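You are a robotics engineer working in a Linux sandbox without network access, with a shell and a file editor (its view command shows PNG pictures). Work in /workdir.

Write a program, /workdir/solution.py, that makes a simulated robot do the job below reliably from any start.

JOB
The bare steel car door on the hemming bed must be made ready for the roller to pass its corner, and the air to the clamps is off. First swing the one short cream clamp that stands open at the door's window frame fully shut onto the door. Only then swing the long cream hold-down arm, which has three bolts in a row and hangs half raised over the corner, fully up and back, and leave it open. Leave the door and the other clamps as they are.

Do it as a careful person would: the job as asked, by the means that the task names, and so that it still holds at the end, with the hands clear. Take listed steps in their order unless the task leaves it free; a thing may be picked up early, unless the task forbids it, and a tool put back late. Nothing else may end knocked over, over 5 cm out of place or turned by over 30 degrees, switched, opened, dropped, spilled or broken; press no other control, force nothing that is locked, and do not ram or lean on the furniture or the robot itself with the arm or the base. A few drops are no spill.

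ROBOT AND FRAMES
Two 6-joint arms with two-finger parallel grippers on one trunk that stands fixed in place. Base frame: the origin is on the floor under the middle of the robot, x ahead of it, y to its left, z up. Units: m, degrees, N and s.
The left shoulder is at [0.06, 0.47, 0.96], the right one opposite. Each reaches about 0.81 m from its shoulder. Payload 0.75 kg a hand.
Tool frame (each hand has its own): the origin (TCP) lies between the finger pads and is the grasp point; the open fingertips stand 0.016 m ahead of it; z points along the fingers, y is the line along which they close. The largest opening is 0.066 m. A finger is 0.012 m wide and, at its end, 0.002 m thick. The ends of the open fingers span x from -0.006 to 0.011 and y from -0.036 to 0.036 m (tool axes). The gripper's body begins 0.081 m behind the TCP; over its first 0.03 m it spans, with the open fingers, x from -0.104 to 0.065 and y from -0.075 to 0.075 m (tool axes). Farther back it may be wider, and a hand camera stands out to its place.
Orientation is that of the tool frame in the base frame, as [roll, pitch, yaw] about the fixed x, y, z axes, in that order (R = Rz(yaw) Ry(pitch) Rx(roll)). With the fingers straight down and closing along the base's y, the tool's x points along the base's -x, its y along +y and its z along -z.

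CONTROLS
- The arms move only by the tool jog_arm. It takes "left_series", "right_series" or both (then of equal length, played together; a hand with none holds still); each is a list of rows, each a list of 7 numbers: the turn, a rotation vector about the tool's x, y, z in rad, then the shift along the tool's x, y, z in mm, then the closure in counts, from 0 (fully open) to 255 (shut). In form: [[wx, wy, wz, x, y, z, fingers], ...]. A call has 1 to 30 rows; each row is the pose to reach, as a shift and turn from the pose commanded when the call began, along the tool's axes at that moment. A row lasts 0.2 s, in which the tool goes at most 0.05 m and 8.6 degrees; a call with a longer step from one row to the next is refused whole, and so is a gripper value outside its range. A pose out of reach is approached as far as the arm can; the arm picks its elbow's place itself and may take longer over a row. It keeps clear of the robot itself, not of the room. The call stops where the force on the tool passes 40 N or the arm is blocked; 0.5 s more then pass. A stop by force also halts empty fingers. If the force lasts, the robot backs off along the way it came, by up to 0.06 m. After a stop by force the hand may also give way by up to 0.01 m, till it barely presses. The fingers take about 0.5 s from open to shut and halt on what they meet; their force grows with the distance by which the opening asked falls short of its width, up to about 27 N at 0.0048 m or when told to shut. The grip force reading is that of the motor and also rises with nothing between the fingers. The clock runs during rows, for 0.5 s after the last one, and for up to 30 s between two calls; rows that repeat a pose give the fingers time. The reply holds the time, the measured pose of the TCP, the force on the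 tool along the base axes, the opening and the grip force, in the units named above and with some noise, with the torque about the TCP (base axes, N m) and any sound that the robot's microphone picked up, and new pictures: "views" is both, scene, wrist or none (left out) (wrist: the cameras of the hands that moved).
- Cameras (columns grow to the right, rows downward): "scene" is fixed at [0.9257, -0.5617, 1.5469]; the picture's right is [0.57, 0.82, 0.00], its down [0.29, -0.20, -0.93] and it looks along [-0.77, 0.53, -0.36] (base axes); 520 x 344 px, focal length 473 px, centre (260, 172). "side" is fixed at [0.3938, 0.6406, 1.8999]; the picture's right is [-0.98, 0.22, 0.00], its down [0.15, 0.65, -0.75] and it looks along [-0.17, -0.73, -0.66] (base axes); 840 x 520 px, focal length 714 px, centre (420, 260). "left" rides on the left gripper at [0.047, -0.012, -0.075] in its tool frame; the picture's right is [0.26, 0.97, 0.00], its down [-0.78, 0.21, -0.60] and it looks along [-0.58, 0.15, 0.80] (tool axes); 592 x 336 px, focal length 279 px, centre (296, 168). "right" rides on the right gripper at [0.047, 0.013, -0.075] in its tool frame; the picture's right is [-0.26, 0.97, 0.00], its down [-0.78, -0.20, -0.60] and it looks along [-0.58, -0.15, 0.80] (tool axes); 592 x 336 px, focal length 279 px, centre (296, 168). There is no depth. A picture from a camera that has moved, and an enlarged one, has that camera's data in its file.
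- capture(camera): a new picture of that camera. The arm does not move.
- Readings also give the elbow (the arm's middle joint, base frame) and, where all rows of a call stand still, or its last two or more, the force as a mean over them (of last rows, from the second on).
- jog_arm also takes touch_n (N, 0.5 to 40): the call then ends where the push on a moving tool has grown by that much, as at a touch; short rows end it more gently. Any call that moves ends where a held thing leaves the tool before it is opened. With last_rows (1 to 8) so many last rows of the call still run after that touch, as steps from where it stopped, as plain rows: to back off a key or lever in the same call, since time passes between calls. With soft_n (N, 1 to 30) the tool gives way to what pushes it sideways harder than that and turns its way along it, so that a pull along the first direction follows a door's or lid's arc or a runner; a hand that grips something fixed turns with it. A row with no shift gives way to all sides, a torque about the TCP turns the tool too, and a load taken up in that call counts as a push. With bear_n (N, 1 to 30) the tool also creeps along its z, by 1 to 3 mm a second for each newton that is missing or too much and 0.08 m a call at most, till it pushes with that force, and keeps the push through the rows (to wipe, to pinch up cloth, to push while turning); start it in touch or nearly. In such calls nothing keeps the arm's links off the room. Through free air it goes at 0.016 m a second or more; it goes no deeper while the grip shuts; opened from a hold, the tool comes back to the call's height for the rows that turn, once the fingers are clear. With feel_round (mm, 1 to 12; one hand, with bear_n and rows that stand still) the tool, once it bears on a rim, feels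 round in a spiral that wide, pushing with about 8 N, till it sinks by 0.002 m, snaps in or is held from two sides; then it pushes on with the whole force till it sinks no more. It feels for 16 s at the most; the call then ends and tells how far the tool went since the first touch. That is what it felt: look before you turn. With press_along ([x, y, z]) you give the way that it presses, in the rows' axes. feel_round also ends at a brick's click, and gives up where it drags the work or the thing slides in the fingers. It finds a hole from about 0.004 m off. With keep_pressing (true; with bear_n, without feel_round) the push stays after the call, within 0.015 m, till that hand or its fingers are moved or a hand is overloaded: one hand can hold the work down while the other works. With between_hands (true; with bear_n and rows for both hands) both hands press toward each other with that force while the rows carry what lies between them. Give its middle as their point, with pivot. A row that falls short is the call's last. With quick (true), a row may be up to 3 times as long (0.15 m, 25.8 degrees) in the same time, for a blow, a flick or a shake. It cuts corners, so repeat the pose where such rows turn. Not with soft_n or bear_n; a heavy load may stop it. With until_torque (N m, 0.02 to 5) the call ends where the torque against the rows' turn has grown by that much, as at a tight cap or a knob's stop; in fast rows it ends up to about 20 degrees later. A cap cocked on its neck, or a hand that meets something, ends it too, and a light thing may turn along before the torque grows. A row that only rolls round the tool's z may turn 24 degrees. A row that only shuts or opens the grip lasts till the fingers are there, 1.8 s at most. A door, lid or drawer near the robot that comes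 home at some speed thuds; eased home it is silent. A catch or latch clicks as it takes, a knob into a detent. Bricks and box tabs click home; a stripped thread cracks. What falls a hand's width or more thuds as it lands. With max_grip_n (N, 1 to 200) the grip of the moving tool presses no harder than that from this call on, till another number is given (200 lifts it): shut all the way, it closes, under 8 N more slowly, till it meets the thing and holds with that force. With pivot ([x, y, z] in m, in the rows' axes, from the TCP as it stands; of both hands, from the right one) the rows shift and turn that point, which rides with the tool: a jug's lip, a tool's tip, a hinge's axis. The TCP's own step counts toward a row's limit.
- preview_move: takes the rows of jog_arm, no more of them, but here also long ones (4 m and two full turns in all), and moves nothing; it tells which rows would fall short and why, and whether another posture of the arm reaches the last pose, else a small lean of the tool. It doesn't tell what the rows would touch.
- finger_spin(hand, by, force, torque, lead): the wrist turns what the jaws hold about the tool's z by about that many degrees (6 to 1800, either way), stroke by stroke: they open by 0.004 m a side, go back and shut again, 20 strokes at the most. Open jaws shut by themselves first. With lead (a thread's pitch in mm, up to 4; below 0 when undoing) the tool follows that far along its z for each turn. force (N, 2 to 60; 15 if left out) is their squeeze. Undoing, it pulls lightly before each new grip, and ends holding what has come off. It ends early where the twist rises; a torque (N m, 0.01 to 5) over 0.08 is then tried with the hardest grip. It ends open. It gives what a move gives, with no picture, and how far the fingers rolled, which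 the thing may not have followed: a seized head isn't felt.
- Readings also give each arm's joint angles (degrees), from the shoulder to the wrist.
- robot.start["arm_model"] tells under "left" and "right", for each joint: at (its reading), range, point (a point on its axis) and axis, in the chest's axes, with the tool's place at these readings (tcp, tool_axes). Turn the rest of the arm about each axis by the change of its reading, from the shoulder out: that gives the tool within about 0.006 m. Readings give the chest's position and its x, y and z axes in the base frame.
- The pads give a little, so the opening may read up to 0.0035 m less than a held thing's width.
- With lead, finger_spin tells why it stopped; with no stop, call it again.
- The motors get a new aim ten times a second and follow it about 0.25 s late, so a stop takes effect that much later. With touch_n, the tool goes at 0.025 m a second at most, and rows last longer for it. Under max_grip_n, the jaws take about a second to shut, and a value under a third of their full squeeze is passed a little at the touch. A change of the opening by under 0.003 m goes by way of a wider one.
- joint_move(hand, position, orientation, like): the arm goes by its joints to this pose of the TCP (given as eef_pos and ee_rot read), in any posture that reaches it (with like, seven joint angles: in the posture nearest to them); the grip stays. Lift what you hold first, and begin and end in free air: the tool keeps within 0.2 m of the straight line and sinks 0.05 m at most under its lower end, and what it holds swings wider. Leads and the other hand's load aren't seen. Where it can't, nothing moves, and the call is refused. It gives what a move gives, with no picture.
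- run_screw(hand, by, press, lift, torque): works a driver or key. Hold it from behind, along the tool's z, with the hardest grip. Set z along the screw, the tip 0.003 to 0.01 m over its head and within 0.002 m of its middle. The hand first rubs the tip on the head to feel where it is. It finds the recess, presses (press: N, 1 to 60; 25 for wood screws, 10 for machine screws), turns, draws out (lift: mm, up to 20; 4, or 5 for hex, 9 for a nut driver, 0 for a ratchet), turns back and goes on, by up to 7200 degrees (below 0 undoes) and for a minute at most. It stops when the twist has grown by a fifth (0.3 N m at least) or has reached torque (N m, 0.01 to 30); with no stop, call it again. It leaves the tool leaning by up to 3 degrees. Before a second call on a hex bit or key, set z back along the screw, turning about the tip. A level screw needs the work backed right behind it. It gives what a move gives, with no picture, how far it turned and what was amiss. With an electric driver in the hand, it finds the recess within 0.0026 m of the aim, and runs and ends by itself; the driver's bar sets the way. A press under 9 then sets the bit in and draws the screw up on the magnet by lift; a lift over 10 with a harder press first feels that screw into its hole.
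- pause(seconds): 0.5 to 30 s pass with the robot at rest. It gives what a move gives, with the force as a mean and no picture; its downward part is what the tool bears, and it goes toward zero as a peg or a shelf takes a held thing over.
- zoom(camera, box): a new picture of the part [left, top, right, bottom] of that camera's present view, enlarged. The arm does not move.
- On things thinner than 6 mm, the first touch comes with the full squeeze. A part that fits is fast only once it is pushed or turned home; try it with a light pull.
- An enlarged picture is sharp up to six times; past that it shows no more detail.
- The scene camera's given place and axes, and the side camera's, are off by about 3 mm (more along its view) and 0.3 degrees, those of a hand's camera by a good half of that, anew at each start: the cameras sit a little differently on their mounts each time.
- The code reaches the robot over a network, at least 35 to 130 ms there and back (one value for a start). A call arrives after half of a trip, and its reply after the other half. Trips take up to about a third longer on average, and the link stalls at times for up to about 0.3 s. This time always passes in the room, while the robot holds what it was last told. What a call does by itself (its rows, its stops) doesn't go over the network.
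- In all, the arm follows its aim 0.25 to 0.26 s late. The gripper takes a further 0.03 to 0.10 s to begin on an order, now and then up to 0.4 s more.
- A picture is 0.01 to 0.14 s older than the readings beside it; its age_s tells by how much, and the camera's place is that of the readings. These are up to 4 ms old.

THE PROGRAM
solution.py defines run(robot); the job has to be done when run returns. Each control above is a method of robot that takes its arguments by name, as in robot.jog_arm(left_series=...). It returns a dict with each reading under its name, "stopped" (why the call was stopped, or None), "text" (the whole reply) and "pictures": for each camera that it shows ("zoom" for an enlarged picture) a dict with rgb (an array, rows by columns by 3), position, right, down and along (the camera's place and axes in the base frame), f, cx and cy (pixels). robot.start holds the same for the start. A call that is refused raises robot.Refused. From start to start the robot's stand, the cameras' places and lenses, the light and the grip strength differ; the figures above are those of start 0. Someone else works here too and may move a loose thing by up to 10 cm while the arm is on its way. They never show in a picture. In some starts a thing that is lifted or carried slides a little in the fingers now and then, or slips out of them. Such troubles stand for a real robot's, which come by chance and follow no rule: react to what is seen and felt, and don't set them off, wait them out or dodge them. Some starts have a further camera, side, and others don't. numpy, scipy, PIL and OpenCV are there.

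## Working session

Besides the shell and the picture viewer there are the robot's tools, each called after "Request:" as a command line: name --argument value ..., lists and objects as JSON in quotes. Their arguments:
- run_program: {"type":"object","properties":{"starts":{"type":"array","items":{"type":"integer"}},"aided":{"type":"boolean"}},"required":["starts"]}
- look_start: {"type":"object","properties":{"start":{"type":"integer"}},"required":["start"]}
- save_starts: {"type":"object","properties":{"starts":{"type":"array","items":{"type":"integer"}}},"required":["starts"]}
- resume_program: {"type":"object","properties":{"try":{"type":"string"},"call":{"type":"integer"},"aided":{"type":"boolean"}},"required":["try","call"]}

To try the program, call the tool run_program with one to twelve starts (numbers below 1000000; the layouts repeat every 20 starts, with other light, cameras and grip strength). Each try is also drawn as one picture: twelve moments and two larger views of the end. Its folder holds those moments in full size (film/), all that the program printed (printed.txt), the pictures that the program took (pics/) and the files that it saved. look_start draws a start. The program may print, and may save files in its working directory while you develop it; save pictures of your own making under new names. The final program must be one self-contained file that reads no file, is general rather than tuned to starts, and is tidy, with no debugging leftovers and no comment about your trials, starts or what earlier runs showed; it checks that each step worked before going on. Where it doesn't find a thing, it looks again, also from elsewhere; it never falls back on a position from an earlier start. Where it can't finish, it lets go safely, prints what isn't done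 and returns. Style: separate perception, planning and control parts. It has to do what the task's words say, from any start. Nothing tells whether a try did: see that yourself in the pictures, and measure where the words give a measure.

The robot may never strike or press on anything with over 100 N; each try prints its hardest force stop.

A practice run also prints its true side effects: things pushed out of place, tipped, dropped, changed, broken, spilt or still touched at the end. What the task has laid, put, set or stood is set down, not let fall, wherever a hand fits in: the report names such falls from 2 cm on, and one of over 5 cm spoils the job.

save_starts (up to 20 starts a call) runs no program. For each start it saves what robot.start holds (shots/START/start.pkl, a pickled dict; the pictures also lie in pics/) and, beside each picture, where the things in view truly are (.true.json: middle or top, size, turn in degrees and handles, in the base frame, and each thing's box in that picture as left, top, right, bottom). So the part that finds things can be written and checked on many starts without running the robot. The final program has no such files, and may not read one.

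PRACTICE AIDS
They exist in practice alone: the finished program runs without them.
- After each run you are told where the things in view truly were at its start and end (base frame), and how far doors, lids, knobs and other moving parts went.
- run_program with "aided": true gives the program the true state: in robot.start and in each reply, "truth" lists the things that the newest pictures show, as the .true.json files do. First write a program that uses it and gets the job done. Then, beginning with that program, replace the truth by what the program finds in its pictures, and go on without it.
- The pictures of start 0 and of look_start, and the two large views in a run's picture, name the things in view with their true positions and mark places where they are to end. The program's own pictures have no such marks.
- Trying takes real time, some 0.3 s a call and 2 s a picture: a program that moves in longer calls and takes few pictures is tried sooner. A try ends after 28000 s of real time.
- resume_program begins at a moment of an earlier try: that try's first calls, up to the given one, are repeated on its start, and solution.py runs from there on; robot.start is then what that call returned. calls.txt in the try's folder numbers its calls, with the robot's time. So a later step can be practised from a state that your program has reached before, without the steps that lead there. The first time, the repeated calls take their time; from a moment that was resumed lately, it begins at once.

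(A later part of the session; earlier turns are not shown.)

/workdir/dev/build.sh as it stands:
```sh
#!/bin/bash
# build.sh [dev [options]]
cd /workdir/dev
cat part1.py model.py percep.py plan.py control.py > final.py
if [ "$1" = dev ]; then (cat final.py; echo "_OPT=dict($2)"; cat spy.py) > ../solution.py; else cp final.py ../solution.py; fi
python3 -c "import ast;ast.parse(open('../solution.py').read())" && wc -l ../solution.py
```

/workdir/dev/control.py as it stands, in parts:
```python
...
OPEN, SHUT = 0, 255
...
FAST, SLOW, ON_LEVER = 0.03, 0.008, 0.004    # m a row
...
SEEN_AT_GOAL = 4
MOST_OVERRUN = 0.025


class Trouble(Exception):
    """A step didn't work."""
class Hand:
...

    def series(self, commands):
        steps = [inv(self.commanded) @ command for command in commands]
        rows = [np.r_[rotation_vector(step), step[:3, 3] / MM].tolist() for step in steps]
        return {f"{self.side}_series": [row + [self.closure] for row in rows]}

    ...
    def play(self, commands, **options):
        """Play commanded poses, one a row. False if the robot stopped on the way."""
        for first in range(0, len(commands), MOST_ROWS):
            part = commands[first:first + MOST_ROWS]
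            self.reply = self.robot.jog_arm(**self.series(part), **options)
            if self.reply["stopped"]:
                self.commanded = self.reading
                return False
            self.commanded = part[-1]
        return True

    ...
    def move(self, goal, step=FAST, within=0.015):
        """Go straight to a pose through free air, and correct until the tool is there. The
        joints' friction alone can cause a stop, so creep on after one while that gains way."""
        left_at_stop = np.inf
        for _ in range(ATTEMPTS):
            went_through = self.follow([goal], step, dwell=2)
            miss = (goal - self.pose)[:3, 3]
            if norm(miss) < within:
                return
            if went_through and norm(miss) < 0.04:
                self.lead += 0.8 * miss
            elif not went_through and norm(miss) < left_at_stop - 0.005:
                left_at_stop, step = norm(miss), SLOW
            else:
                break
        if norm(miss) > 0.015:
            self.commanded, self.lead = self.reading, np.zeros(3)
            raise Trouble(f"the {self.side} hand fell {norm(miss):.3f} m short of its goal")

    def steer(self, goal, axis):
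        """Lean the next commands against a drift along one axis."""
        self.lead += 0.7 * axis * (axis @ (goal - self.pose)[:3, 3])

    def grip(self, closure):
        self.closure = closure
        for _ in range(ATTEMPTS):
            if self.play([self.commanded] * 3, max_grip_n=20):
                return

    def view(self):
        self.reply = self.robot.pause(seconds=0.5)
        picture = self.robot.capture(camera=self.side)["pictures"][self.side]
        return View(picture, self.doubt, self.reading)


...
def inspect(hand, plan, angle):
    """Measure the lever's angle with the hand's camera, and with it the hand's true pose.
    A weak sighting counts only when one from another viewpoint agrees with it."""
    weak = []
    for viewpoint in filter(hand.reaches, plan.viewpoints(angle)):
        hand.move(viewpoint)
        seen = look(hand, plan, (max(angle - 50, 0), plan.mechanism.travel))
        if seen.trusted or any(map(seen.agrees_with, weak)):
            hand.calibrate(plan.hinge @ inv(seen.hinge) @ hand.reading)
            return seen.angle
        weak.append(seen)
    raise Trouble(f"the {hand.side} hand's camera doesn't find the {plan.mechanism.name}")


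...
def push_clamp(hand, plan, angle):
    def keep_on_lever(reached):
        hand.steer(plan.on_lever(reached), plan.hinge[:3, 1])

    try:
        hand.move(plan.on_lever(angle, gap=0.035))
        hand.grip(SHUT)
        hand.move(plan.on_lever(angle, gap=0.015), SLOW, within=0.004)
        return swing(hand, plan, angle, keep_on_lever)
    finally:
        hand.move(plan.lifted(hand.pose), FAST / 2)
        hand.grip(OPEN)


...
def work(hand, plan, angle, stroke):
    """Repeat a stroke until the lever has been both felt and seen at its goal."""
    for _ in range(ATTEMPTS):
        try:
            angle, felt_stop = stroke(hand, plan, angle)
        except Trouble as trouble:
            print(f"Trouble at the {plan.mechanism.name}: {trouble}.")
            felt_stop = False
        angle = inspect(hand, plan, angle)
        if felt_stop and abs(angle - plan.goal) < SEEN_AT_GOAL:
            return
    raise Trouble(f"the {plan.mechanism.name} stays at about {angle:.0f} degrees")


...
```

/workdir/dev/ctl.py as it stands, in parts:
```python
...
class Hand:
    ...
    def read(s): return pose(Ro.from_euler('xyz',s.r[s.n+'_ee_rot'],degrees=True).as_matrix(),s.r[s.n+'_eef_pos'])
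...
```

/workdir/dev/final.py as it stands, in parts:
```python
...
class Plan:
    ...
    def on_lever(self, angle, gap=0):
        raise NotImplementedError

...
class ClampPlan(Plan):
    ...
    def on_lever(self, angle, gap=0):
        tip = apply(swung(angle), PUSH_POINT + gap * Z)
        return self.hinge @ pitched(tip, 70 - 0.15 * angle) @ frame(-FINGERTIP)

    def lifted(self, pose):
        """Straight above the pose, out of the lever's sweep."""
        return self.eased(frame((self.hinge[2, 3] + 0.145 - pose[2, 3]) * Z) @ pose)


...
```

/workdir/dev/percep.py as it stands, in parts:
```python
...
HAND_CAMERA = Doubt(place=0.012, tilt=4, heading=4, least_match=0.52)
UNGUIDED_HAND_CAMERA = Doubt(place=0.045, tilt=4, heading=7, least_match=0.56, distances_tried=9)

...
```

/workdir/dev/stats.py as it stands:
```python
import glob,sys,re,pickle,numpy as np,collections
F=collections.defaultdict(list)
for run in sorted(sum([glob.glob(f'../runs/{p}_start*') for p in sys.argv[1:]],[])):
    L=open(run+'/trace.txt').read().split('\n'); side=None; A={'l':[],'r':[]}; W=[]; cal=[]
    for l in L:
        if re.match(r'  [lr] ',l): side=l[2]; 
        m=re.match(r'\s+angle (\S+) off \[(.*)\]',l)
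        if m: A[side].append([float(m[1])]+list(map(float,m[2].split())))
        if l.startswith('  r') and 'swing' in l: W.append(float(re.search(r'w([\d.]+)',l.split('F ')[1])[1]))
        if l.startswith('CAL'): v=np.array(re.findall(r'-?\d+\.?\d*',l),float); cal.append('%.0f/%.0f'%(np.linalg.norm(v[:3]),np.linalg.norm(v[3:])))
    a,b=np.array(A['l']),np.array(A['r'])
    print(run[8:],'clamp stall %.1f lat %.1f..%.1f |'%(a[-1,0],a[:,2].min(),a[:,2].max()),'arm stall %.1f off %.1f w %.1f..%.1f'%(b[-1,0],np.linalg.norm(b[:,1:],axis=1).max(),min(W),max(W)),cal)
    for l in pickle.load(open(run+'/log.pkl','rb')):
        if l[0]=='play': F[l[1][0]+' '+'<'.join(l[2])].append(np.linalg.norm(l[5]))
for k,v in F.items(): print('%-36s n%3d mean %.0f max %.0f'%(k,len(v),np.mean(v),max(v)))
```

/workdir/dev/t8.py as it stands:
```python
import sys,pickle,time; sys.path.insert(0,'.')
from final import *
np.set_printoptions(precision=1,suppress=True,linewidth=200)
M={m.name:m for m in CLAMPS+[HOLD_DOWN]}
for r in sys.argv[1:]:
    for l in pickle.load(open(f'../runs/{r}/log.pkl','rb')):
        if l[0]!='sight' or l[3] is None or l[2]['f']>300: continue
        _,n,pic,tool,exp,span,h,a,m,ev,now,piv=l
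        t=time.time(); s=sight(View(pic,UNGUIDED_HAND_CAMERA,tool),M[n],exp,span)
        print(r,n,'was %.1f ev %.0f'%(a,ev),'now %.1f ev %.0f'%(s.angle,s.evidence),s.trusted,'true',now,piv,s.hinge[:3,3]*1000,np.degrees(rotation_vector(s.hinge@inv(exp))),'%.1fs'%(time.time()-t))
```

View /workdir/runs/013_start1/film.png

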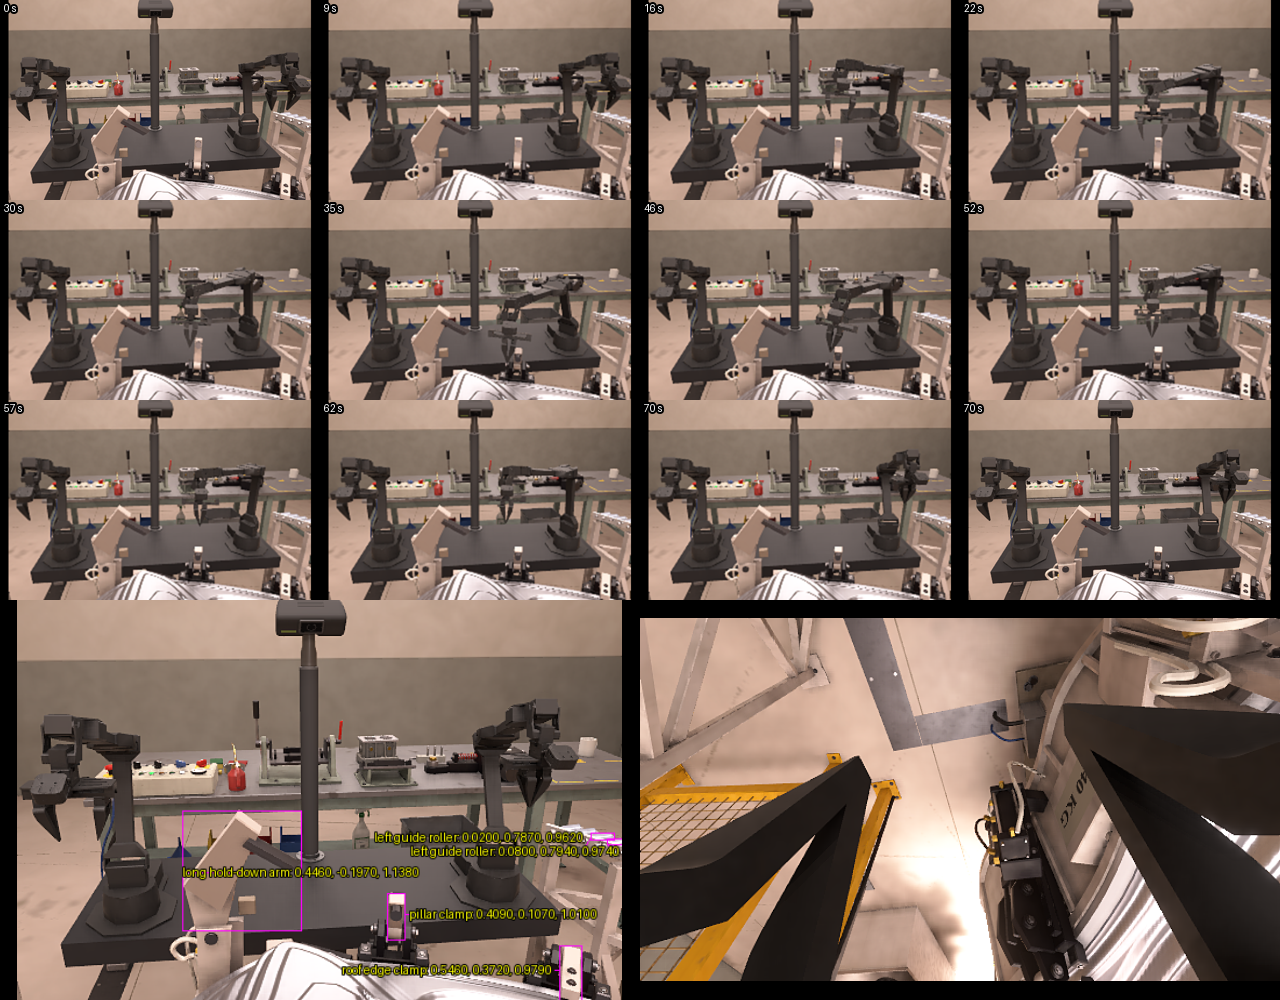

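```bash
cd /workdir/dev; python3 stats.py 008 010 2>&1 | cut -c1-220 | head -50; python3 - <<'E'
def sub(f,a,b,n=1):
    s=open(f).read(); assert s.count(a)==n,(f,a,s.count(a)); open(f,'w').write(s.replace(a,b))
sub('percep.py','UNGUIDED_HAND_CAMERA','STRAYED_HAND_CAMERA')
sub('control.py','UNGUIDED_HAND_CAMERA','STRAYED_HAND_CAMERA')
sub('t8.py','UNGUIDED_HAND_CAMERA','STRAYED_HAND_CAMERA')
sub('control.py','''            if self.reply["stopped"]:
                self.commanded = self.reading
                return False''','''            if self.reply["stopped"]:
                self.relax()
                return False''')
sub('control.py','''            self.commanded, self.lead = self.reading, np.zeros(3)
            raise''','''            self.relax()
            raise''')
sub('control.py','''    def series(self, commands):''','''    def relax(self):
        self.commanded, self.lead = self.reading, np.zeros(3)

    def series(self, commands):''')
sub('control.py','''        """Lean the next commands against a drift along one axis."""
        self.lead += 0.7 * axis * (axis @ (goal - self.pose)[:3, 3])
''','''        """Lean the next commands against a drift along one axis. Gives that drift."""
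        drift = axis @ (self.pose - goal)[:3, 3]
        self.lead = np.clip(self.lead - 0.7 * drift * axis, -MOST_LEAD, MOST_LEAD)
        return drift
''')
sub('control.py','''        self.reply = self.robot.pause(seconds=0.5)
''','''        self.grip(OPEN)
''')
sub('control.py','''        hand.steer(plan.on_lever(reached), plan.hinge[:3, 1])
''','''        if abs(hand.steer(plan.on_lever(reached), plan.hinge[:3, 1])) > MOST_DRIFT:
            raise Trouble(f"the fingers slide off the lever at {reached:.0f} degrees")
''')
sub('control.py','''MOST_OVERRUN = 0.025
''','''MOST_LEAD, MOST_DRIFT, MOST_OVERRUN = 0.02, 0.008, 0.025
''')
sub('control.py','''        weak.append(seen)
''','''        weak.append(seen)
        hand.doubt = STRAYED_HAND_CAMERA
''')
sub('control.py','''            felt_stop = False
        angle = inspect''','''            felt_stop = False
        if not felt_stop:
            hand.doubt = STRAYED_HAND_CAMERA
        angle = inspect''')
E
./build.sh dev "faults=1"
```

```text
Traceback (most recent call last):
  File "/workdir/dev/stats.py", line 12, in <module>
    print(run[8:],'clamp stall %.1f lat %.1f..%.1f |'%(a[-1,0],a[:,2].min(),a[:,2].max()),'arm stall %.1f off %.1f w %.1f..%.1f'%(b[-1,0],np.linalg.norm(b[:,1:],axis=1).max(),min(W),max(W)),cal)
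                                                       ~^^^^^^
IndexError: too many indices for array: array is 1-dimensional, but 2 were indexed
938 ../solution.py
```

Request:
run_program --starts '[0,1,3,4]' --aided true

```text
start 0: the program ran to its end; ended at 53 s after 22 calls; force stops 3, the hardest at 40 N; side effects: none; picture: runs/014_start0/film.png
truly, at the start (base frame, m): pillar clamp middle [0.334, 0.064, 1.01], turned to 100.0 degrees (shut 0.0, open 100.0); long hold-down arm middle [0.396, -0.248, 1.138], turned to 56.0 degrees (shut 0.0, open 95.0); roof edge clamp middle [0.496, 0.322, 0.979], turned to -0.2 degrees (shut 0.0, open 100.0); left guide roller middle [0.15, 0.775, 0.993], turned to -0.0 degrees (shut 0.0, open 360.0); left guide roller middle [0.09, 0.75, 0.982], turned to 0.0 degrees (shut 0.0, open 360.0); left guide roller middle [0.03, 0.744, 0.974], turned to 0.0 degrees (shut 0.0, open 360.0); frame clamp middle [0.699, 0.56, 0.988], turned to -0.2 degrees (shut 0.0, open 100.0)
truly, at the end (base frame, m): pillar clamp middle [0.334, 0.064, 1.01], turned to 100.0 degrees (shut 0.0, open 100.0); long hold-down arm middle [0.396, -0.248, 1.138], turned to 55.8 degrees (shut 0.0, open 95.0); roof edge clamp middle [0.496, 0.322, 0.979], turned to -0.2 degrees (shut 0.0, open 100.0); left guide roller middle [0.09, 0.75, 0.982], turned to 0.0 degrees (shut 0.0, open 360.0); left guide roller middle [0.15, 0.775, 0.993], turned to -0.0 degrees (shut 0.0, open 360.0); left guide roller middle [0.03, 0.744, 0.974], turned to 0.0 degrees (shut 0.0, open 360.0); left guide roller middle [-0.03, 0.737, 0.962], turned to 0.0 degrees (shut 0.0, open 360.0)
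truly, parts that move: pillar clamp turns from 0 (shut) to 100 (open) degrees: 100 at the start, 87 to 100 on the way, 100 at the end; long hold-down arm turns from 0 (shut) to 95 (open) degrees: 56 at the start, 55.8 to 56 on the way, 55.8 at the end; roof edge clamp turns from 0 (shut) to 100 (open) degrees: -0.2 at the start, -0.2 to -0.2 on the way, -0.2 at the end; left guide roller turns from 0 (shut) to 360 (open) degrees: -0 at the start, -0 to -0 on the way, -0 at the end; left guide roller turns from 0 (shut) to 360 (open) degrees: 0 at the start, 0 to 0 on the way, 0 at the end; left guide roller turns from 0 (shut) to 360 (open) degrees: 0 at the start, 0 to 0 on the way, 0 at the end; frame clamp turns from 0 (shut) to 100 (open) degrees: -0.2 at the start, -0.2 to -0.2 on the way, -0.2 at the end; left guide roller turns from 0 (shut) to 360 (open) degrees: 0 at the start, 0 to 0 on the way, 0 at the end
FAULT lateral miss
Trouble at the pillar clamp: the fingers slide off the lever at 53 degrees.
Not done: shutting the open clamp and swinging the hold-down arm back (the left hand fell 0.094 m short of its goal).
SUM stops [('left', '_follow2'), ('left', '_follow2'), ('left', '_follow2')] Fmax {'left': 22, 'right': 0} sights l56/0.68 p100/0.82 r-0/0.79 p100/0.76

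start 1: the program ran to its end; ended at 188 s after 89 calls; force stops 0; side effects: none; picture: runs/014_start1/film.png
truly, at the start (base frame, m): pillar clamp middle [0.384, 0.114, 1.01], turned to 100.0 degrees (shut 0.0, open 100.0); long hold-down arm middle [0.446, -0.198, 1.138], turned to 56.0 degrees (shut 0.0, open 95.0); roof edge clamp middle [0.546, 0.372, 0.979], turned to -0.2 degrees (shut 0.0, open 100.0); left guide roller middle [0.08, 0.794, 0.974], turned to 0.0 degrees (shut 0.0, open 360.0); right guide roller middle [0.12, -0.83, 0.987], turned to -0.0 degrees (shut 0.0, open 360.0)
truly, at the end (base frame, m): pillar clamp middle [0.435, 0.1, 0.978], turned to 0.1 degrees (shut 0.0, open 100.0); long hold-down arm middle [0.446, -0.289, 1.126], turned to 95.0 degrees (shut 0.0, open 95.0); roof edge clamp middle [0.546, 0.372, 0.979], turned to -0.1 degrees (shut 0.0, open 100.0); left guide roller middle [0.08, 0.794, 0.974], turned to 0.0 degrees (shut 0.0, open 360.0); right guide roller middle [0.12, -0.83, 0.987], turned to -0.0 degrees (shut 0.0, open 360.0); left guide roller middle [0.02, 0.787, 0.962], turned to 0.0 degrees (shut 0.0, open 360.0)
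truly, parts that move: pillar clamp turns from 0 (shut) to 100 (open) degrees: 100 at the start, 0.1 to 100 on the way, 0.1 at the end; long hold-down arm turns from 0 (shut) to 95 (open) degrees: 56 at the start, 54.8 to 95 on the way, 95 at the end; roof edge clamp turns from 0 (shut) to 100 (open) degrees: -0.2 at the start, -0.2 to -0.1 on the way, -0.1 at the end; left guide roller turns from 0 (shut) to 360 (open) degrees: 0 at the start, 0 to 0 on the way, 0 at the end; right guide roller turns from 0 (shut) to 360 (open) degrees: -0 at the start, -0 to -0 on the way, -0 at the end; left guide roller turns from 0 (shut) to 360 (open) degrees: 0 at the start, 0 to 0 on the way, 0 at the end; left guide roller turns from 0 (shut) to 360 (open) degrees: 0 at the start, 0 to 0 on the way, 0 at the end; hinge side clamp turns from 0 (shut) to 100 (open) degrees: 0.3 at the start, 0.3 to 0.3 on the way, 0.3 at the end
FAULT lateral miss
Trouble at the pillar clamp: the fingers slide off the lever at 46 degrees.
FAULT stop
FAULT slip
Trouble at the long hold-down arm: the fingers aren't on the block at 74 degrees.
Done: the clamp is shut, the hold-down arm is open and the hands are clear.
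SUM stops [('right', 'swing')] Fmax {'left': 25, 'right': 33} sights l56/0.70 p99/0.77 r-0/0.78 p99/0.67 p82/0.65 p-1/0.64 l56/0.64 l56/0.65 l67/0.68 l67/0.68 l96/0.62

start 3: the program ran to its end; ended at 216 s after 107 calls; force stops 0; side effects: none; picture: runs/014_start3/film.png
truly, at the start (base frame, m): pillar clamp middle [0.334, 0.064, 1.01], turned to 100.0 degrees (shut 0.0, open 100.0); long hold-down arm middle [0.396, -0.248, 1.138], turned to 56.0 degrees (shut 0.0, open 95.0); roof edge clamp middle [0.496, 0.322, 0.979], turned to -0.2 degrees (shut 0.0, open 100.0); left guide roller middle [0.15, 0.775, 0.993], turned to -0.0 degrees (shut 0.0, open 360.0); left guide roller middle [0.09, 0.75, 0.982], turned to 0.0 degrees (shut 0.0, open 360.0); left guide roller middle [0.03, 0.744, 0.974], turned to 0.0 degrees (shut 0.0, open 360.0); frame clamp middle [0.699, 0.56, 0.988], turned to -0.2 degrees (shut 0.0, open 100.0)
truly, at the end (base frame, m): pillar clamp middle [0.385, 0.05, 0.978], turned to 0.1 degrees (shut 0.0, open 100.0); long hold-down arm middle [0.396, -0.339, 1.126], turned to 95.0 degrees (shut 0.0, open 95.0); left guide roller middle [0.15, 0.775, 0.993], turned to -0.0 degrees (shut 0.0, open 360.0); left guide roller middle [0.09, 0.75, 0.982], turned to 0.0 degrees (shut 0.0, open 360.0); roof edge clamp middle [0.496, 0.322, 0.979], turned to -0.1 degrees (shut 0.0, open 100.0); left guide roller middle [0.03, 0.744, 0.974], turned to 0.0 degrees (shut 0.0, open 360.0); left guide roller middle [-0.03, 0.737, 0.962], turned to 0.0 degrees (shut 0.0, open 360.0)
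truly, parts that move: pillar clamp turns from 0 (shut) to 100 (open) degrees: 100 at the start, 0.1 to 100 on the way, 0.1 at the end; long hold-down arm turns from 0 (shut) to 95 (open) degrees: 56 at the start, 55.6 to 95 on the way, 95 at the end; roof edge clamp turns from 0 (shut) to 100 (open) degrees: -0.2 at the start, -0.2 to -0.1 on the way, -0.1 at the end; left guide roller turns from 0 (shut) to 360 (open) degrees: -0 at the start, -0 to -0 on the way, -0 at the end; left guide roller turns from 0 (shut) to 360 (open) degrees: 0 at the start, 0 to 0 on the way, 0 at the end; left guide roller turns from 0 (shut) to 360 (open) degrees: 0 at the start, 0 to 0 on the way, 0 at the end; frame clamp turns from 0 (shut) to 100 (open) degrees: -0.2 at the start, -0.2 to -0.2 on the way, -0.2 at the end; left guide roller turns from 0 (shut) to 360 (open) degrees: 0 at the start, 0 to 0 on the way, 0 at the end
FAULT lateral miss
FAULT stop
FAULT slip
Trouble at the long hold-down arm: the fingers aren't on the block at 73 degrees.
Done: the clamp is shut, the hold-down arm is open and the hands are clear.
SUM stops [('right', 'swing')] Fmax {'left': 31, 'right': 28} sights l56/0.62 p99/0.72 r0/0.77 p100/0.69 p33/0.38 p100/0.70 p-1/0.64 l55/0.62 l55/0.62 l69/0.65 l68/0.62 l95/0.61

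start 4: the program ran to its end; ended at 193 s after 93 calls; force stops 0; side effects: none; picture: runs/014_start4/film.png
truly, at the start (base frame, m): pillar clamp middle [0.384, 0.114, 1.01], turned to 100.0 degrees (shut 0.0, open 100.0); long hold-down arm middle [0.446, -0.198, 1.138], turned to 56.0 degrees (shut 0.0, open 95.0); roof edge clamp middle [0.546, 0.372, 0.979], turned to -0.2 degrees (shut 0.0, open 100.0); left guide roller middle [0.14, 0.8, 0.982], turned to 0.0 degrees (shut 0.0, open 360.0); left guide roller middle [0.08, 0.794, 0.974], turned to 0.0 degrees (shut 0.0, open 360.0); right guide roller middle [0.12, -0.83, 0.987], turned to -0.0 degrees (shut 0.0, open 360.0)
truly, at the end (base frame, m): pillar clamp middle [0.435, 0.1, 0.978], turned to 0.1 degrees (shut 0.0, open 100.0); long hold-down arm middle [0.446, -0.289, 1.126], turned to 95.0 degrees (shut 0.0, open 95.0); roof edge clamp middle [0.546, 0.372, 0.979], turned to -0.1 degrees (shut 0.0, open 100.0); left guide roller middle [0.14, 0.8, 0.982], turned to 0.0 degrees (shut 0.0, open 360.0); left guide roller middle [0.08, 0.794, 0.974], turned to 0.0 degrees (shut 0.0, open 360.0); right guide roller middle [0.12, -0.83, 0.987], turned to -0.0 degrees (shut 0.0, open 360.0); left guide roller middle [0.02, 0.787, 0.962], turned to 0.0 degrees (shut 0.0, open 360.0)
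truly, parts that move: pillar clamp turns from 0 (shut) to 100 (open) degrees: 100 at the start, 0.1 to 100 on the way, 0.1 at the end; long hold-down arm turns from 0 (shut) to 95 (open) degrees: 56 at the start, 54.8 to 95 on the way, 95 at the end; roof edge clamp turns from 0 (shut) to 100 (open) degrees: -0.2 at the start, -0.2 to -0.1 on the way, -0.1 at the end; left guide roller turns from 0 (shut) to 360 (open) degrees: 0 at the start, 0 to 0 on the way, 0 at the end; left guide roller turns from 0 (shut) to 360 (open) degrees: 0 at the start, 0 to 0 on the way, 0 at the end; right guide roller turns from 0 (shut) to 360 (open) degrees: -0 at the start, -0 to -0 on the way, -0 at the end; left guide roller turns from 0 (shut) to 360 (open) degrees: 0 at the start, 0 to 0 on the way, 0 at the end; hinge side clamp turns from 0 (shut) to 100 (open) degrees: 0.3 at the start, 0.3 to 0.3 on the way, 0.3 at the end
FAULT lateral miss
Trouble at the pillar clamp: the fingers slide off the lever at 49 degrees.
FAULT stop
FAULT slip
Trouble at the long hold-down arm: the fingers aren't on the block at 74 degrees.
Done: the clamp is shut, the hold-down arm is open and the hands are clear.
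SUM stops [('right', 'swing')] Fmax {'left': 24, 'right': 29} sights l56/0.69 p100/0.73 r-0/0.72 p100/0.77 p73/0.72 p-1/0.72 l56/0.64 l56/0.64 l67/0.66 l67/0.66 l95/0.60
```

```bash
cd /workdir/runs; cat 014_start0/trace.txt | cut -c1-250; echo; cd ../dev; python3 stats.py 010 | cut -c1-200; grep -h "off" ../runs/008_*/trace.txt | head -0; ls ../runs/008_start9
```

```text
SIGHT long h fixed ang 56.3 true 56.0 m 0.68 ev 213 OK hinge [ 352.5 -273.2 1005.7] moved [  9.7 -11.9   7.7] [ 0.  -0.   0.4] 1.9s
SIGHT pillar fixed ang 99.7 true 100.0 m 0.82 ev 172 OK hinge [350.6  63.3 975.5] moved [ 3.6 -1.1  1.8] [ 0.  -0.  -0.2] 1.0s
SIGHT roof e fixed ang -0.5 true None m 0.79 ev 151 OK hinge [466.3 347.6 976. ] moved [ 5.5 -0.   1.3] [ 0.  -0.1 -0. ] 1.1s
  l follow<_follow2<move         n15 t 18.0 at [ 239.4   93.6 1135.3] err [-0.9  2.4 -3.4] [ 0.9 -0.2 -0.1] F 19 [ -3.9  15.6 -10.1] w65.7 
  l follow<_follow2<move         n4  t 19.5 at [ 236.5   89.1 1070.4] err [  1.1  -3.3 -13.3] [2.2 0.2 0. ] F 19 [  5.7 -16.8   5.6] w65.7 
  l grip<view<look               n3  t 20.6 at [ 236.4   89.2 1070.5] err [  1.   -3.2 -13.2] [2.2 0.2 0. ] F 17 [  5.4 -15.2   4.9] w65.7 
SIGHT pillar hand ang 100.4 true 100.0 m 0.76 ev 160 OK hinge [346.1  47.9 970.5] moved [ -0.9 -16.6  -3.2] [ 1.6 -0.4 -5.9] 1.8s
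CAL left [-2.1  7.9  3. ] [-0.4  0.3 -6.1]
FAULT lateral miss
  l follow<_follow2<move         n5  t 24.2 at [ 270.4   52.  1048.6] err [0.5 0.4 0.7] [ 0.3 -0.1  0.3] F 7 [-0.4 -1.7  6.5] w65.7 
  l grip<push_clamp<push_clamp   n3  t 27.2 at [ 270.1   51.5 1046.7] err [ 0.2 -0.1 -1.2] [ 0.5 -0.1  0.1] F 7 [-1.8  7.2  0.4] w0.2 
  l follow<_follow2<move         n5  t 28.8 at [ 287.8   48.8 1048.4] err [-1.2  2.  -3.1] [ 0.8 -0.3  0.1] F 17 [-6.2 15.4 -4.1] w0.2 
  l follow<_follow2<swing        n12 t 31.8 at [ 331.3   28.7 1059.7] err [-10.6  -4.9  -2.8] [ 0.2 -0.1 -0.8] F 22 [-12.5  16.7  -7.8] w0.2 
      angle 77.4 off [ 0.1 -7.3 -2.7]
  l follow<_follow2<swing        n10 t 34.4 at [ 363.6   17.7 1059. ] err [-17.  -11.5   8.5] [-1.3 -0.5 -1.6] F 20 [-17.2   9.8   1.1] w0.2 
      angle 52.6 off [  0.5 -10.1   1.5]
  l follow<_follow2<move         n7  t 36.4 at [ 367.2   30.  1109. ] err [ 0.6  0.5 -6.7] [1.  0.1 0.3] F 12 [-3.3  9.9 -5. ] w0.2 
  l grip<push_clamp<push_clamp   n3  t 38.0 at [ 366.7   29.9 1111.4] err [ 0.1  0.4 -4.3] [0.9 0.1 0.1] F 3 [-0.7  1.3  2.8] w66.0 
Trouble at the pillar clamp: the fingers slide off the lever at 53 degrees.
  l follow<_follow2<move         n7  t 39.4 at [ 325.9   40.6 1088.7] err [ 91.2 -32.4   8. ] [-0.1 -5.4 -2.1] F 3 [-0.2  2.2 -1.8] w66.0 stopped in row 4 (left hand): the force on the tool passed its limit at 40 N (the readings are from after the st
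  l follow<_follow2<move         n15 t 40.7 at [ 324.1   43.  1087.1] err [ 92.4 -18.2   6.4] [ 0.5 -6.3 -2.6] F 18 [-6.4 13.9 -9.9] w66.0 stopped in row 4 (left hand): the force on the tool passed its limit at 40 N (the readings are from after the s
  l follow<_follow2<move         n16 t 42.0 at [ 309.    87.  1085.6] err [  92.5 -352.1  -69.9] [ -2.  -22.1 -14.1] F 9 [-3.4  6.9 -4.4] w66.1 stopped in row 4 (left hand): the force on the tool passed its limit at 40 N (the readings are from after 
  l follow<_follow2<move         n49 t 53.1 at [ 216.8  440.6 1150.7] err [ 0.3  1.5 -4.8] [-1.   0.6  0.4] F 6 [ 3.2 -2.3 -4. ] w65.9 
Not done: shutting the open clamp and swinging the hold-down arm back (the left hand fell 0.094 m short of its goal).

010_start10 clamp stall 1.6 lat -1.5..0.4 | arm stall 96.4 off 5.4 w 28.5..29.1 ['8/1', '8/1', '9/3', '11/3', '9/3']
010_start12 clamp stall 2.8 lat -2.7..0.8 | arm stall 96.4 off 9.6 w 28.3..29.1 ['6/3', '4/3', '8/5', '12/5', '8/5']
010_start16 clamp stall -2.0 lat -2.0..1.3 | arm stall 96.0 off 5.3 w 28.7..29.8 ['10/4', '8/4', '13/5', '12/5', '14/5']
010_start17 clamp stall 0.8 lat -4.3..0.7 | arm stall 95.4 off 1.4 w 28.2..28.7 ['10/2', '8/3', '9/1', '10/2', '9/1']
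010_start6 clamp stall -0.4 lat -5.1..1.4 | arm stall 96.2 off 2.9 w 27.9..28.8 ['6/2', '6/2', '12/5', '7/5', '13/5']
010_start7 clamp stall 0.6 lat -2.1..0.7 | arm stall 97.4 off 15.2 w 28.1..28.8 ['13/2', '13/3', '18/5', '9/4', '20/5']
l follow<move<shut_open_clamp        n 12 mean 12 max 19
l follow<move<inspect                n 14 mean 16 max 24
l follow<move<push_clamp             n 21 mean 17 max 35
l grip<push_clamp<work               n 12 mean 8 max 26
l follow<swing<push_clamp            n 63 mean 18 max 24
r follow<move<open_hold_down         n 12 mean 10 max 17
r follow<move<inspect                n 12 mean 16 max 18
r follow<move<raise_hold_down        n 35 mean 13 max 32
r grip<raise_hold_down<work          n 12 mean 6 max 12
r follow<swing<raise_hold_down       n 58 mean 17 max 31
calls.txt
film
film.png
log.pkl
pics
printed.txt
solution.py
trace.txt
```

View /workdir/runs/014_start0/film.png

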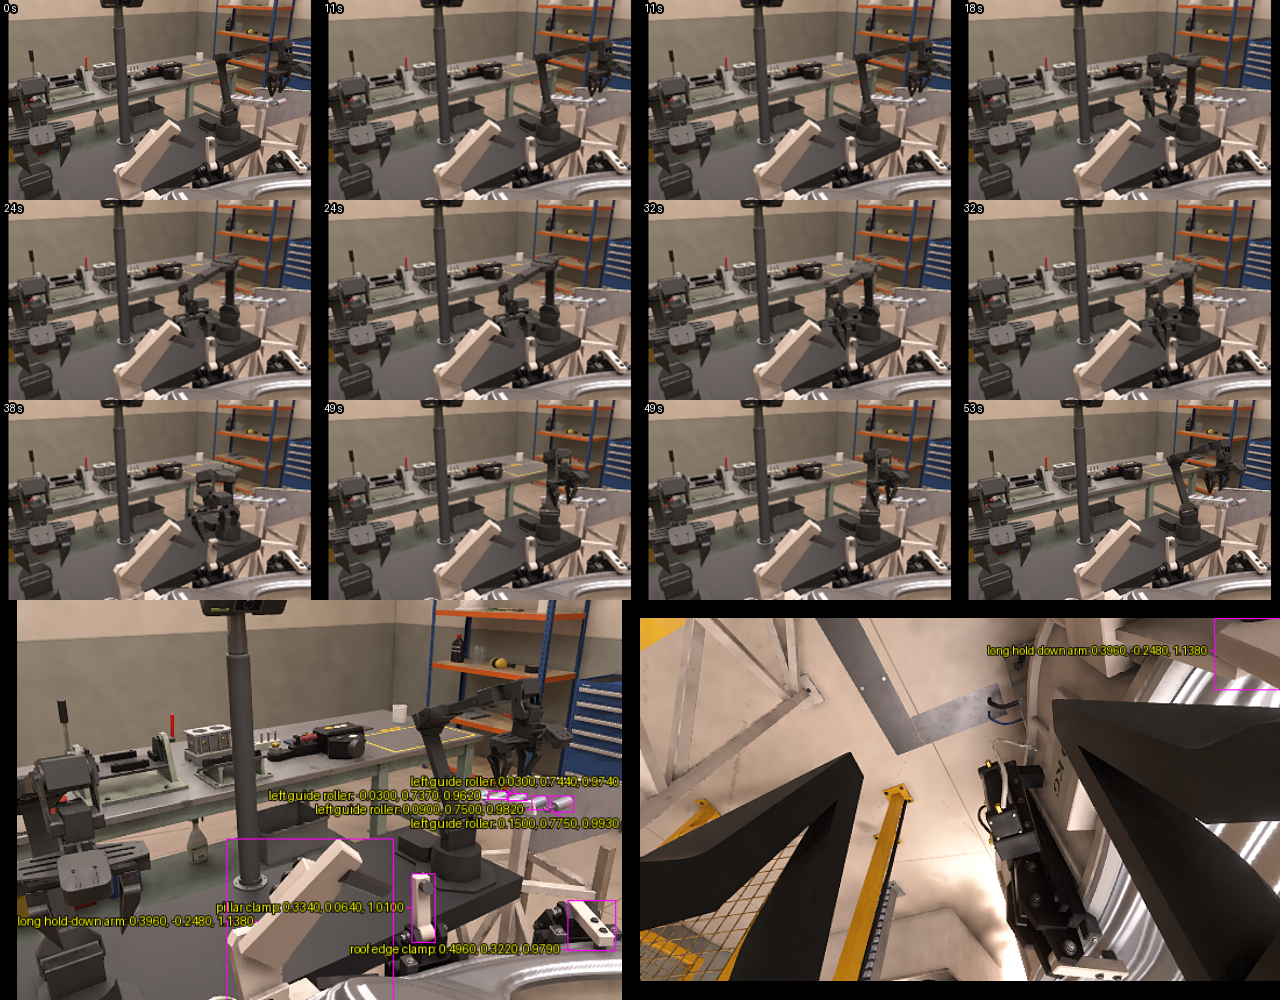

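```bash
cd /workdir/dev; python3 - <<'E'
def sub(f,a,b,n=1):
    s=open(f).read(); assert s.count(a)==n,(f,a,s.count(a)); open(f,'w').write(s.replace(a,b))
sub('control.py','''        hand.move(plan.lifted(hand.pose), FAST / 2)
        hand.grip(OPEN)
''','''        hand.move(plan.lifted(hand.pose), FAST / 2)
        hand.move(plan.gate)
''')
sub('control.py','0.02, 0.008, 0.025','0.02, 0.009, 0.025')
E
cat stats.py; sed -i 's/^    print(run\[8:\]/    if len(a) and len(b): print(run[8:]/' stats.py; python3 stats.py 008 | cut -c1-200; ./build.sh dev "faults=1,nofixed=1"
```

```text
import glob,sys,re,pickle,numpy as np,collections
F=collections.defaultdict(list)
for run in sorted(sum([glob.glob(f'../runs/{p}_start*') for p in sys.argv[1:]],[])):
    L=open(run+'/trace.txt').read().split('\n'); side=None; A={'l':[],'r':[]}; W=[]; cal=[]
    for l in L:
        if re.match(r'  [lr] ',l): side=l[2]; 
        m=re.match(r'\s+angle (\S+) off \[(.*)\]',l)
        if m: A[side].append([float(m[1])]+list(map(float,m[2].split())))
        if l.startswith('  r') and 'swing' in l: W.append(float(re.search(r'w([\d.]+)',l.split('F ')[1])[1]))
        if l.startswith('CAL'): v=np.array(re.findall(r'-?\d+\.?\d*',l),float); cal.append('%.0f/%.0f'%(np.linalg.norm(v[:3]),np.linalg.norm(v[3:])))
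    a,b=np.array(A['l']),np.array(A['r'])
    print(run[8:],'clamp stall %.1f lat %.1f..%.1f |'%(a[-1,0],a[:,2].min(),a[:,2].max()),'arm stall %.1f off %.1f w %.1f..%.1f'%(b[-1,0],np.linalg.norm(b[:,1:],axis=1).max(),min(W),max(W)),cal)
    for l in pickle.load(open(run+'/log.pkl','rb')):
        if l[0]=='play': F[l[1][0]+' '+'<'.join(l[2])].append(np.linalg.norm(l[5]))
for k,v in F.items(): print('%-36s n%3d mean %.0f max %.0f'%(k,len(v),np.mean(v),max(v)))
008_start100 clamp stall -6.2 lat -1.9..1.4 | arm stall 97.4 off 2.8 w 27.7..29.2 ['23/6', '20/6', '10/8', '11/8', '10/8']
008_start101 clamp stall -2.2 lat -2.7..1.5 | arm stall 97.2 off 3.3 w 27.8..29.2 ['8/5', '12/4', '12/4', '12/3', '13/4']
008_start102 clamp stall -3.6 lat -3.3..1.6 | arm stall 97.8 off 5.4 w 28.3..28.8 ['17/4', '16/5', '11/5', '6/4', '13/5']
008_start103 clamp stall -4.4 lat -3.4..1.2 | arm stall 97.6 off 8.9 w 28.5..29.6 ['15/1', '13/1', '7/3', '6/3', '6/3']
008_start106 clamp stall -6.4 lat -2.1..1.8 | arm stall 97.0 off 6.5 w 28.0..28.9 ['12/3', '15/3', '13/5', '13/4', '9/6']
008_start107 clamp stall -4.6 lat -3.3..1.1 | arm stall 98.0 off 12.1 w 28.3..29.0 ['13/2', '10/4', '11/4', '13/3', '11/5']
008_start112 clamp stall -3.4 lat -3.9..1.6 | arm stall 96.6 off 10.9 w 28.3..28.9 ['19/3', '19/3', '11/5', '9/5', '11/5']
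008_start13 clamp stall -7.4 lat -0.6..0.8 | arm stall 95.6 off 3.2 w 27.7..28.8 ['12/9', '14/7', '9/3', '10/3', '9/3']
008_start14 clamp stall -7.6 lat -1.9..1.0 | arm stall 97.4 off 5.0 w 28.0..28.9 ['17/2', '14/3', '9/5', '9/5', '8/5']
008_start19 clamp stall -7.0 lat -1.7..1.0 | arm stall 96.8 off 3.4 w 28.3..28.6 ['18/4', '19/4', '9/4', '15/4', '10/4']
008_start9 clamp stall -6.8 lat -0.9..1.0 | arm stall 97.6 off 5.8 w 28.4..29.6 ['9/3', '7/3', '5/3', '6/3', '4/3']
l follow<move<hand_at                n 34 mean 15 max 24
l follow<move<inspect                n 30 mean 14 max 27
l follow<move<push_clamp             n 30 mean 15 max 19
l grip<push_clamp<work               n 22 mean 11 max 30
l follow<swing<push_clamp            n146 mean 17 max 25
l follow<push_clamp<work             n 11 mean 19 max 33
r follow<move<hand_at                n 34 mean 10 max 18
r follow<move<inspect                n 22 mean 16 max 19
r follow<move<raise_hold_down        n 60 mean 13 max 32
r grip<raise_hold_down<work          n 22 mean 5 max 15
r follow<swing<raise_hold_down       n111 mean 16 max 33
r follow<raise_hold_down<work        n 11 mean 10 max 14
938 ../solution.py
```

Request:
run_program --starts '[0,1,2,6]' --aided true

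```text
start 0: the program ran to its end; ended at 303 s after 119 calls; force stops 0; side effects: none; picture: runs/015_start0/film.png
truly, at the start (base frame, m): pillar clamp middle [0.334, 0.064, 1.01], turned to 100.0 degrees (shut 0.0, open 100.0); long hold-down arm middle [0.396, -0.248, 1.138], turned to 56.0 degrees (shut 0.0, open 95.0); roof edge clamp middle [0.496, 0.322, 0.979], turned to -0.2 degrees (shut 0.0, open 100.0); left guide roller middle [0.15, 0.775, 0.993], turned to -0.0 degrees (shut 0.0, open 360.0); left guide roller middle [0.09, 0.75, 0.982], turned to 0.0 degrees (shut 0.0, open 360.0); left guide roller middle [0.03, 0.744, 0.974], turned to 0.0 degrees (shut 0.0, open 360.0); frame clamp middle [0.699, 0.56, 0.988], turned to -0.2 degrees (shut 0.0, open 100.0)
truly, at the end (base frame, m): pillar clamp middle [0.385, 0.05, 0.978], turned to 0.1 degrees (shut 0.0, open 100.0); long hold-down arm middle [0.396, -0.339, 1.126], turned to 95.0 degrees (shut 0.0, open 95.0); roof edge clamp middle [0.496, 0.322, 0.979], turned to -0.1 degrees (shut 0.0, open 100.0); left guide roller middle [0.15, 0.775, 0.993], turned to -0.0 degrees (shut 0.0, open 360.0); left guide roller middle [0.09, 0.75, 0.982], turned to 0.0 degrees (shut 0.0, open 360.0); left guide roller middle [0.03, 0.744, 0.974], turned to 0.0 degrees (shut 0.0, open 360.0)
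truly, parts that move: pillar clamp turns from 0 (shut) to 100 (open) degrees: 100 at the start, 0.1 to 100 on the way, 0.1 at the end; long hold-down arm turns from 0 (shut) to 95 (open) degrees: 56 at the start, 50.5 to 95 on the way, 95 at the end; roof edge clamp turns from 0 (shut) to 100 (open) degrees: -0.2 at the start, -0.2 to -0.1 on the way, -0.1 at the end; left guide roller turns from 0 (shut) to 360 (open) degrees: -0 at the start, -0 to -0 on the way, -0 at the end; left guide roller turns from 0 (shut) to 360 (open) degrees: 0 at the start, 0 to 0 on the way, 0 at the end; left guide roller turns from 0 (shut) to 360 (open) degrees: 0 at the start, 0 to 0 on the way, 0 at the end; frame clamp turns from 0 (shut) to 100 (open) degrees: -0.2 at the start, -0.2 to -0.2 on the way, -0.2 at the end; hinge side clamp turns from 0 (shut) to 100 (open) degrees: 0.3 at the start, 0.3 to 0.3 on the way, 0.3 at the end
FAULT lateral miss
Trouble at the pillar clamp: the fingers slide off the lever at 53 degrees.
FAULT stop
FAULT slip
Trouble at the long hold-down arm: the fingers aren't on the block at 74 degrees.
Trouble at the long hold-down arm: the fingers aren't on the block at 101 degrees.
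Done: the clamp is shut, the hold-down arm is open and the hands are clear.
SUM stops [('right', 'swing')] Fmax {'left': 33, 'right': 37} sights l55/0.66 p100/0.33 p101/0.73 p54/0.68 p-1/0.65 l56/0.68 l58/0.66 l63/0.71 l65/0.66 l95/0.66 l97/0.68 l95/0.66

start 1: the program ran to its end; ended at 253 s after 98 calls; force stops 0; side effects: none; picture: runs/015_start1/film.png
truly, at the start (base frame, m): pillar clamp middle [0.384, 0.114, 1.01], turned to 100.0 degrees (shut 0.0, open 100.0); long hold-down arm middle [0.446, -0.198, 1.138], turned to 56.0 degrees (shut 0.0, open 95.0); roof edge clamp middle [0.546, 0.372, 0.979], turned to -0.2 degrees (shut 0.0, open 100.0); left guide roller middle [0.08, 0.794, 0.974], turned to 0.0 degrees (shut 0.0, open 360.0); right guide roller middle [0.12, -0.83, 0.987], turned to -0.0 degrees (shut 0.0, open 360.0)
truly, at the end (base frame, m): pillar clamp middle [0.435, 0.1, 0.978], turned to 0.1 degrees (shut 0.0, open 100.0); long hold-down arm middle [0.446, -0.289, 1.126], turned to 95.0 degrees (shut 0.0, open 95.0); left guide roller middle [0.08, 0.794, 0.974], turned to 0.0 degrees (shut 0.0, open 360.0); roof edge clamp middle [0.546, 0.372, 0.979], turned to -0.1 degrees (shut 0.0, open 100.0); right guide roller middle [0.12, -0.83, 0.987], turned to -0.0 degrees (shut 0.0, open 360.0); left guide roller middle [0.02, 0.787, 0.962], turned to 0.0 degrees (shut 0.0, open 360.0); left guide roller middle [-0.04, 0.782, 0.95], turned to 0.0 degrees (shut 0.0, open 360.0)
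truly, parts that move: pillar clamp turns from 0 (shut) to 100 (open) degrees: 100 at the start, 0.1 to 100 on the way, 0.1 at the end; long hold-down arm turns from 0 (shut) to 95 (open) degrees: 56 at the start, 55.4 to 95 on the way, 95 at the end; roof edge clamp turns from 0 (shut) to 100 (open) degrees: -0.2 at the start, -0.2 to -0.1 on the way, -0.1 at the end; left guide roller turns from 0 (shut) to 360 (open) degrees: 0 at the start, 0 to 0 on the way, 0 at the end; right guide roller turns from 0 (shut) to 360 (open) degrees: -0 at the start, -0 to -0 on the way, -0 at the end; left guide roller turns from 0 (shut) to 360 (open) degrees: 0 at the start, 0 to 0 on the way, 0 at the end; left guide roller turns from 0 (shut) to 360 (open) degrees: 0 at the start, 0 to 0 on the way, 0 at the end; left guide roller turns from 0 (shut) to 360 (open) degrees: 0 at the start, 0 to 0 on the way, 0 at the end
FAULT lateral miss
Trouble at the pillar clamp: the fingers slide off the lever at 3 degrees.
FAULT stop
FAULT slip
Trouble at the long hold-down arm: the fingers aren't on the block at 73 degrees.
Done: the clamp is shut, the hold-down arm is open and the hands are clear.
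SUM stops [('right', 'swing')] Fmax {'left': 25, 'right': 32} sights l57/0.61 p72/0.00 f71/0.00 p99/0.68 p95/0.67 p-1/0.65 l56/0.64 l55/0.64 l66/0.67 l65/0.67 l96/0.64

start 2: the program ran to its end; ended at 280 s after 114 calls; force stops 0; side effects: none; picture: runs/015_start2/film.png
truly, at the start (base frame, m): pillar clamp middle [0.334, 0.114, 1.01], turned to 100.0 degrees (shut 0.0, open 100.0); long hold-down arm middle [0.396, -0.198, 1.138], turned to 56.0 degrees (shut 0.0, open 95.0); roof edge clamp middle [0.496, 0.372, 0.979], turned to -0.2 degrees (shut 0.0, open 100.0); left guide roller middle [0.15, 0.825, 0.993], turned to -0.0 degrees (shut 0.0, open 360.0); left guide roller middle [0.09, 0.8, 0.982], turned to 0.0 degrees (shut 0.0, open 360.0)
truly, at the end (base frame, m): pillar clamp middle [0.385, 0.1, 0.978], turned to 0.1 degrees (shut 0.0, open 100.0); long hold-down arm middle [0.396, -0.289, 1.126], turned to 95.0 degrees (shut 0.0, open 95.0); left guide roller middle [0.09, 0.8, 0.982], turned to 0.0 degrees (shut 0.0, open 360.0); left guide roller middle [0.15, 0.825, 0.993], turned to -0.0 degrees (shut 0.0, open 360.0); left guide roller middle [0.03, 0.794, 0.974], turned to 0.0 degrees (shut 0.0, open 360.0); roof edge clamp middle [0.496, 0.372, 0.979], turned to -0.1 degrees (shut 0.0, open 100.0); left guide roller middle [-0.03, 0.787, 0.962], turned to 0.0 degrees (shut 0.0, open 360.0); left guide roller middle [-0.09, 0.782, 0.95], turned to 0.0 degrees (shut 0.0, open 360.0)
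truly, parts that move: pillar clamp turns from 0 (shut) to 100 (open) degrees: 100 at the start, 0.1 to 100 on the way, 0.1 at the end; long hold-down arm turns from 0 (shut) to 95 (open) degrees: 56 at the start, 55.6 to 95 on the way, 95 at the end; roof edge clamp turns from 0 (shut) to 100 (open) degrees: -0.2 at the start, -0.2 to -0.1 on the way, -0.1 at the end; left guide roller turns from 0 (shut) to 360 (open) degrees: -0 at the start, -0 to -0 on the way, -0 at the end; left guide roller turns from 0 (shut) to 360 (open) degrees: 0 at the start, 0 to 0 on the way, 0 at the end; left guide roller turns from 0 (shut) to 360 (open) degrees: 0 at the start, 0 to 0 on the way, 0 at the end; left guide roller turns from 0 (shut) to 360 (open) degrees: 0 at the start, 0 to 0 on the way, 0 at the end; left guide roller turns from 0 (shut) to 360 (open) degrees: 0 at the start, 0 to 0 on the way, 0 at the end
FAULT lateral miss
FAULT stop
FAULT slip
Trouble at the long hold-down arm: the fingers aren't on the block at 73 degrees.
Done: the clamp is shut, the hold-down arm is open and the hands are clear.
SUM stops [('right', 'swing')] Fmax {'left': 25, 'right': 32} sights l55/0.65 p100/0.65 r89/0.13 f71/0.00 p93/0.55 p100/0.69 p101/0.47 p100/0.73 p-0/0.66 l56/0.68 l55/0.67 l68/0.71 l67/0.66 l96/0.66

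start 6: the program ran to its end; ended at 277 s after 111 calls; force stops 0; side effects: none; picture: runs/015_start6/film.png
truly, at the start (base frame, m): pillar clamp middle [0.334, 0.064, 1.01], turned to 100.0 degrees (shut 0.0, open 100.0); long hold-down arm middle [0.396, -0.248, 1.138], turned to 56.0 degrees (shut 0.0, open 95.0); roof edge clamp middle [0.496, 0.322, 0.979], turned to -0.2 degrees (shut 0.0, open 100.0); left guide roller middle [0.09, 0.75, 0.982], turned to 0.0 degrees (shut 0.0, open 360.0); left guide roller middle [0.03, 0.744, 0.974], turned to 0.0 degrees (shut 0.0, open 360.0); frame clamp middle [0.699, 0.56, 0.988], turned to -0.2 degrees (shut 0.0, open 100.0)
truly, at the end (base frame, m): pillar clamp middle [0.385, 0.05, 0.978], turned to 0.1 degrees (shut 0.0, open 100.0); long hold-down arm middle [0.396, -0.339, 1.126], turned to 95.0 degrees (shut 0.0, open 95.0); left guide roller middle [0.09, 0.75, 0.982], turned to 0.0 degrees (shut 0.0, open 360.0); left guide roller middle [0.03, 0.744, 0.974], turned to 0.0 degrees (shut 0.0, open 360.0); roof edge clamp middle [0.496, 0.322, 0.979], turned to -0.1 degrees (shut 0.0, open 100.0); left guide roller middle [-0.03, 0.737, 0.962], turned to 0.0 degrees (shut 0.0, open 360.0); left guide roller middle [-0.09, 0.732, 0.95], turned to 0.0 degrees (shut 0.0, open 360.0)
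truly, parts that move: pillar clamp turns from 0 (shut) to 100 (open) degrees: 100 at the start, 0.1 to 100 on the way, 0.1 at the end; long hold-down arm turns from 0 (shut) to 95 (open) degrees: 56 at the start, 55.5 to 95 on the way, 95 at the end; roof edge clamp turns from 0 (shut) to 100 (open) degrees: -0.2 at the start, -0.2 to -0.1 on the way, -0.1 at the end; left guide roller turns from 0 (shut) to 360 (open) degrees: 0 at the start, 0 to 0 on the way, 0 at the end; left guide roller turns from 0 (shut) to 360 (open) degrees: 0 at the start, 0 to 0 on the way, 0 at the end; frame clamp turns from 0 (shut) to 100 (open) degrees: -0.2 at the start, -0.2 to -0.2 on the way, -0.2 at the end; left guide roller turns from 0 (shut) to 360 (open) degrees: 0 at the start, 0 to 0 on the way, 0 at the end; left guide roller turns from 0 (shut) to 360 (open) degrees: 0 at the start, 0 to 0 on the way, 0 at the end
FAULT lateral miss
FAULT stop
FAULT slip
Trouble at the long hold-down arm: the fingers aren't on the block at 72 degrees.
Done: the clamp is shut, the hold-down arm is open and the hands are clear.
SUM stops [('right', 'swing')] Fmax {'left': 31, 'right': 34} sights l58/0.56 p99/0.27 f71/0.00 p100/0.66 p31/0.43 p100/0.71 p-1/0.61 l55/0.62 l54/0.63 l68/0.63 l67/0.60 l95/0.57
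```

```bash
cd /workdir/runs; grep -n "" 015_start0/trace.txt | sed -n '/open_hold_down\|open_hold/,$p' | cut -c1-215 | head -110
```

```text
(no output)
```

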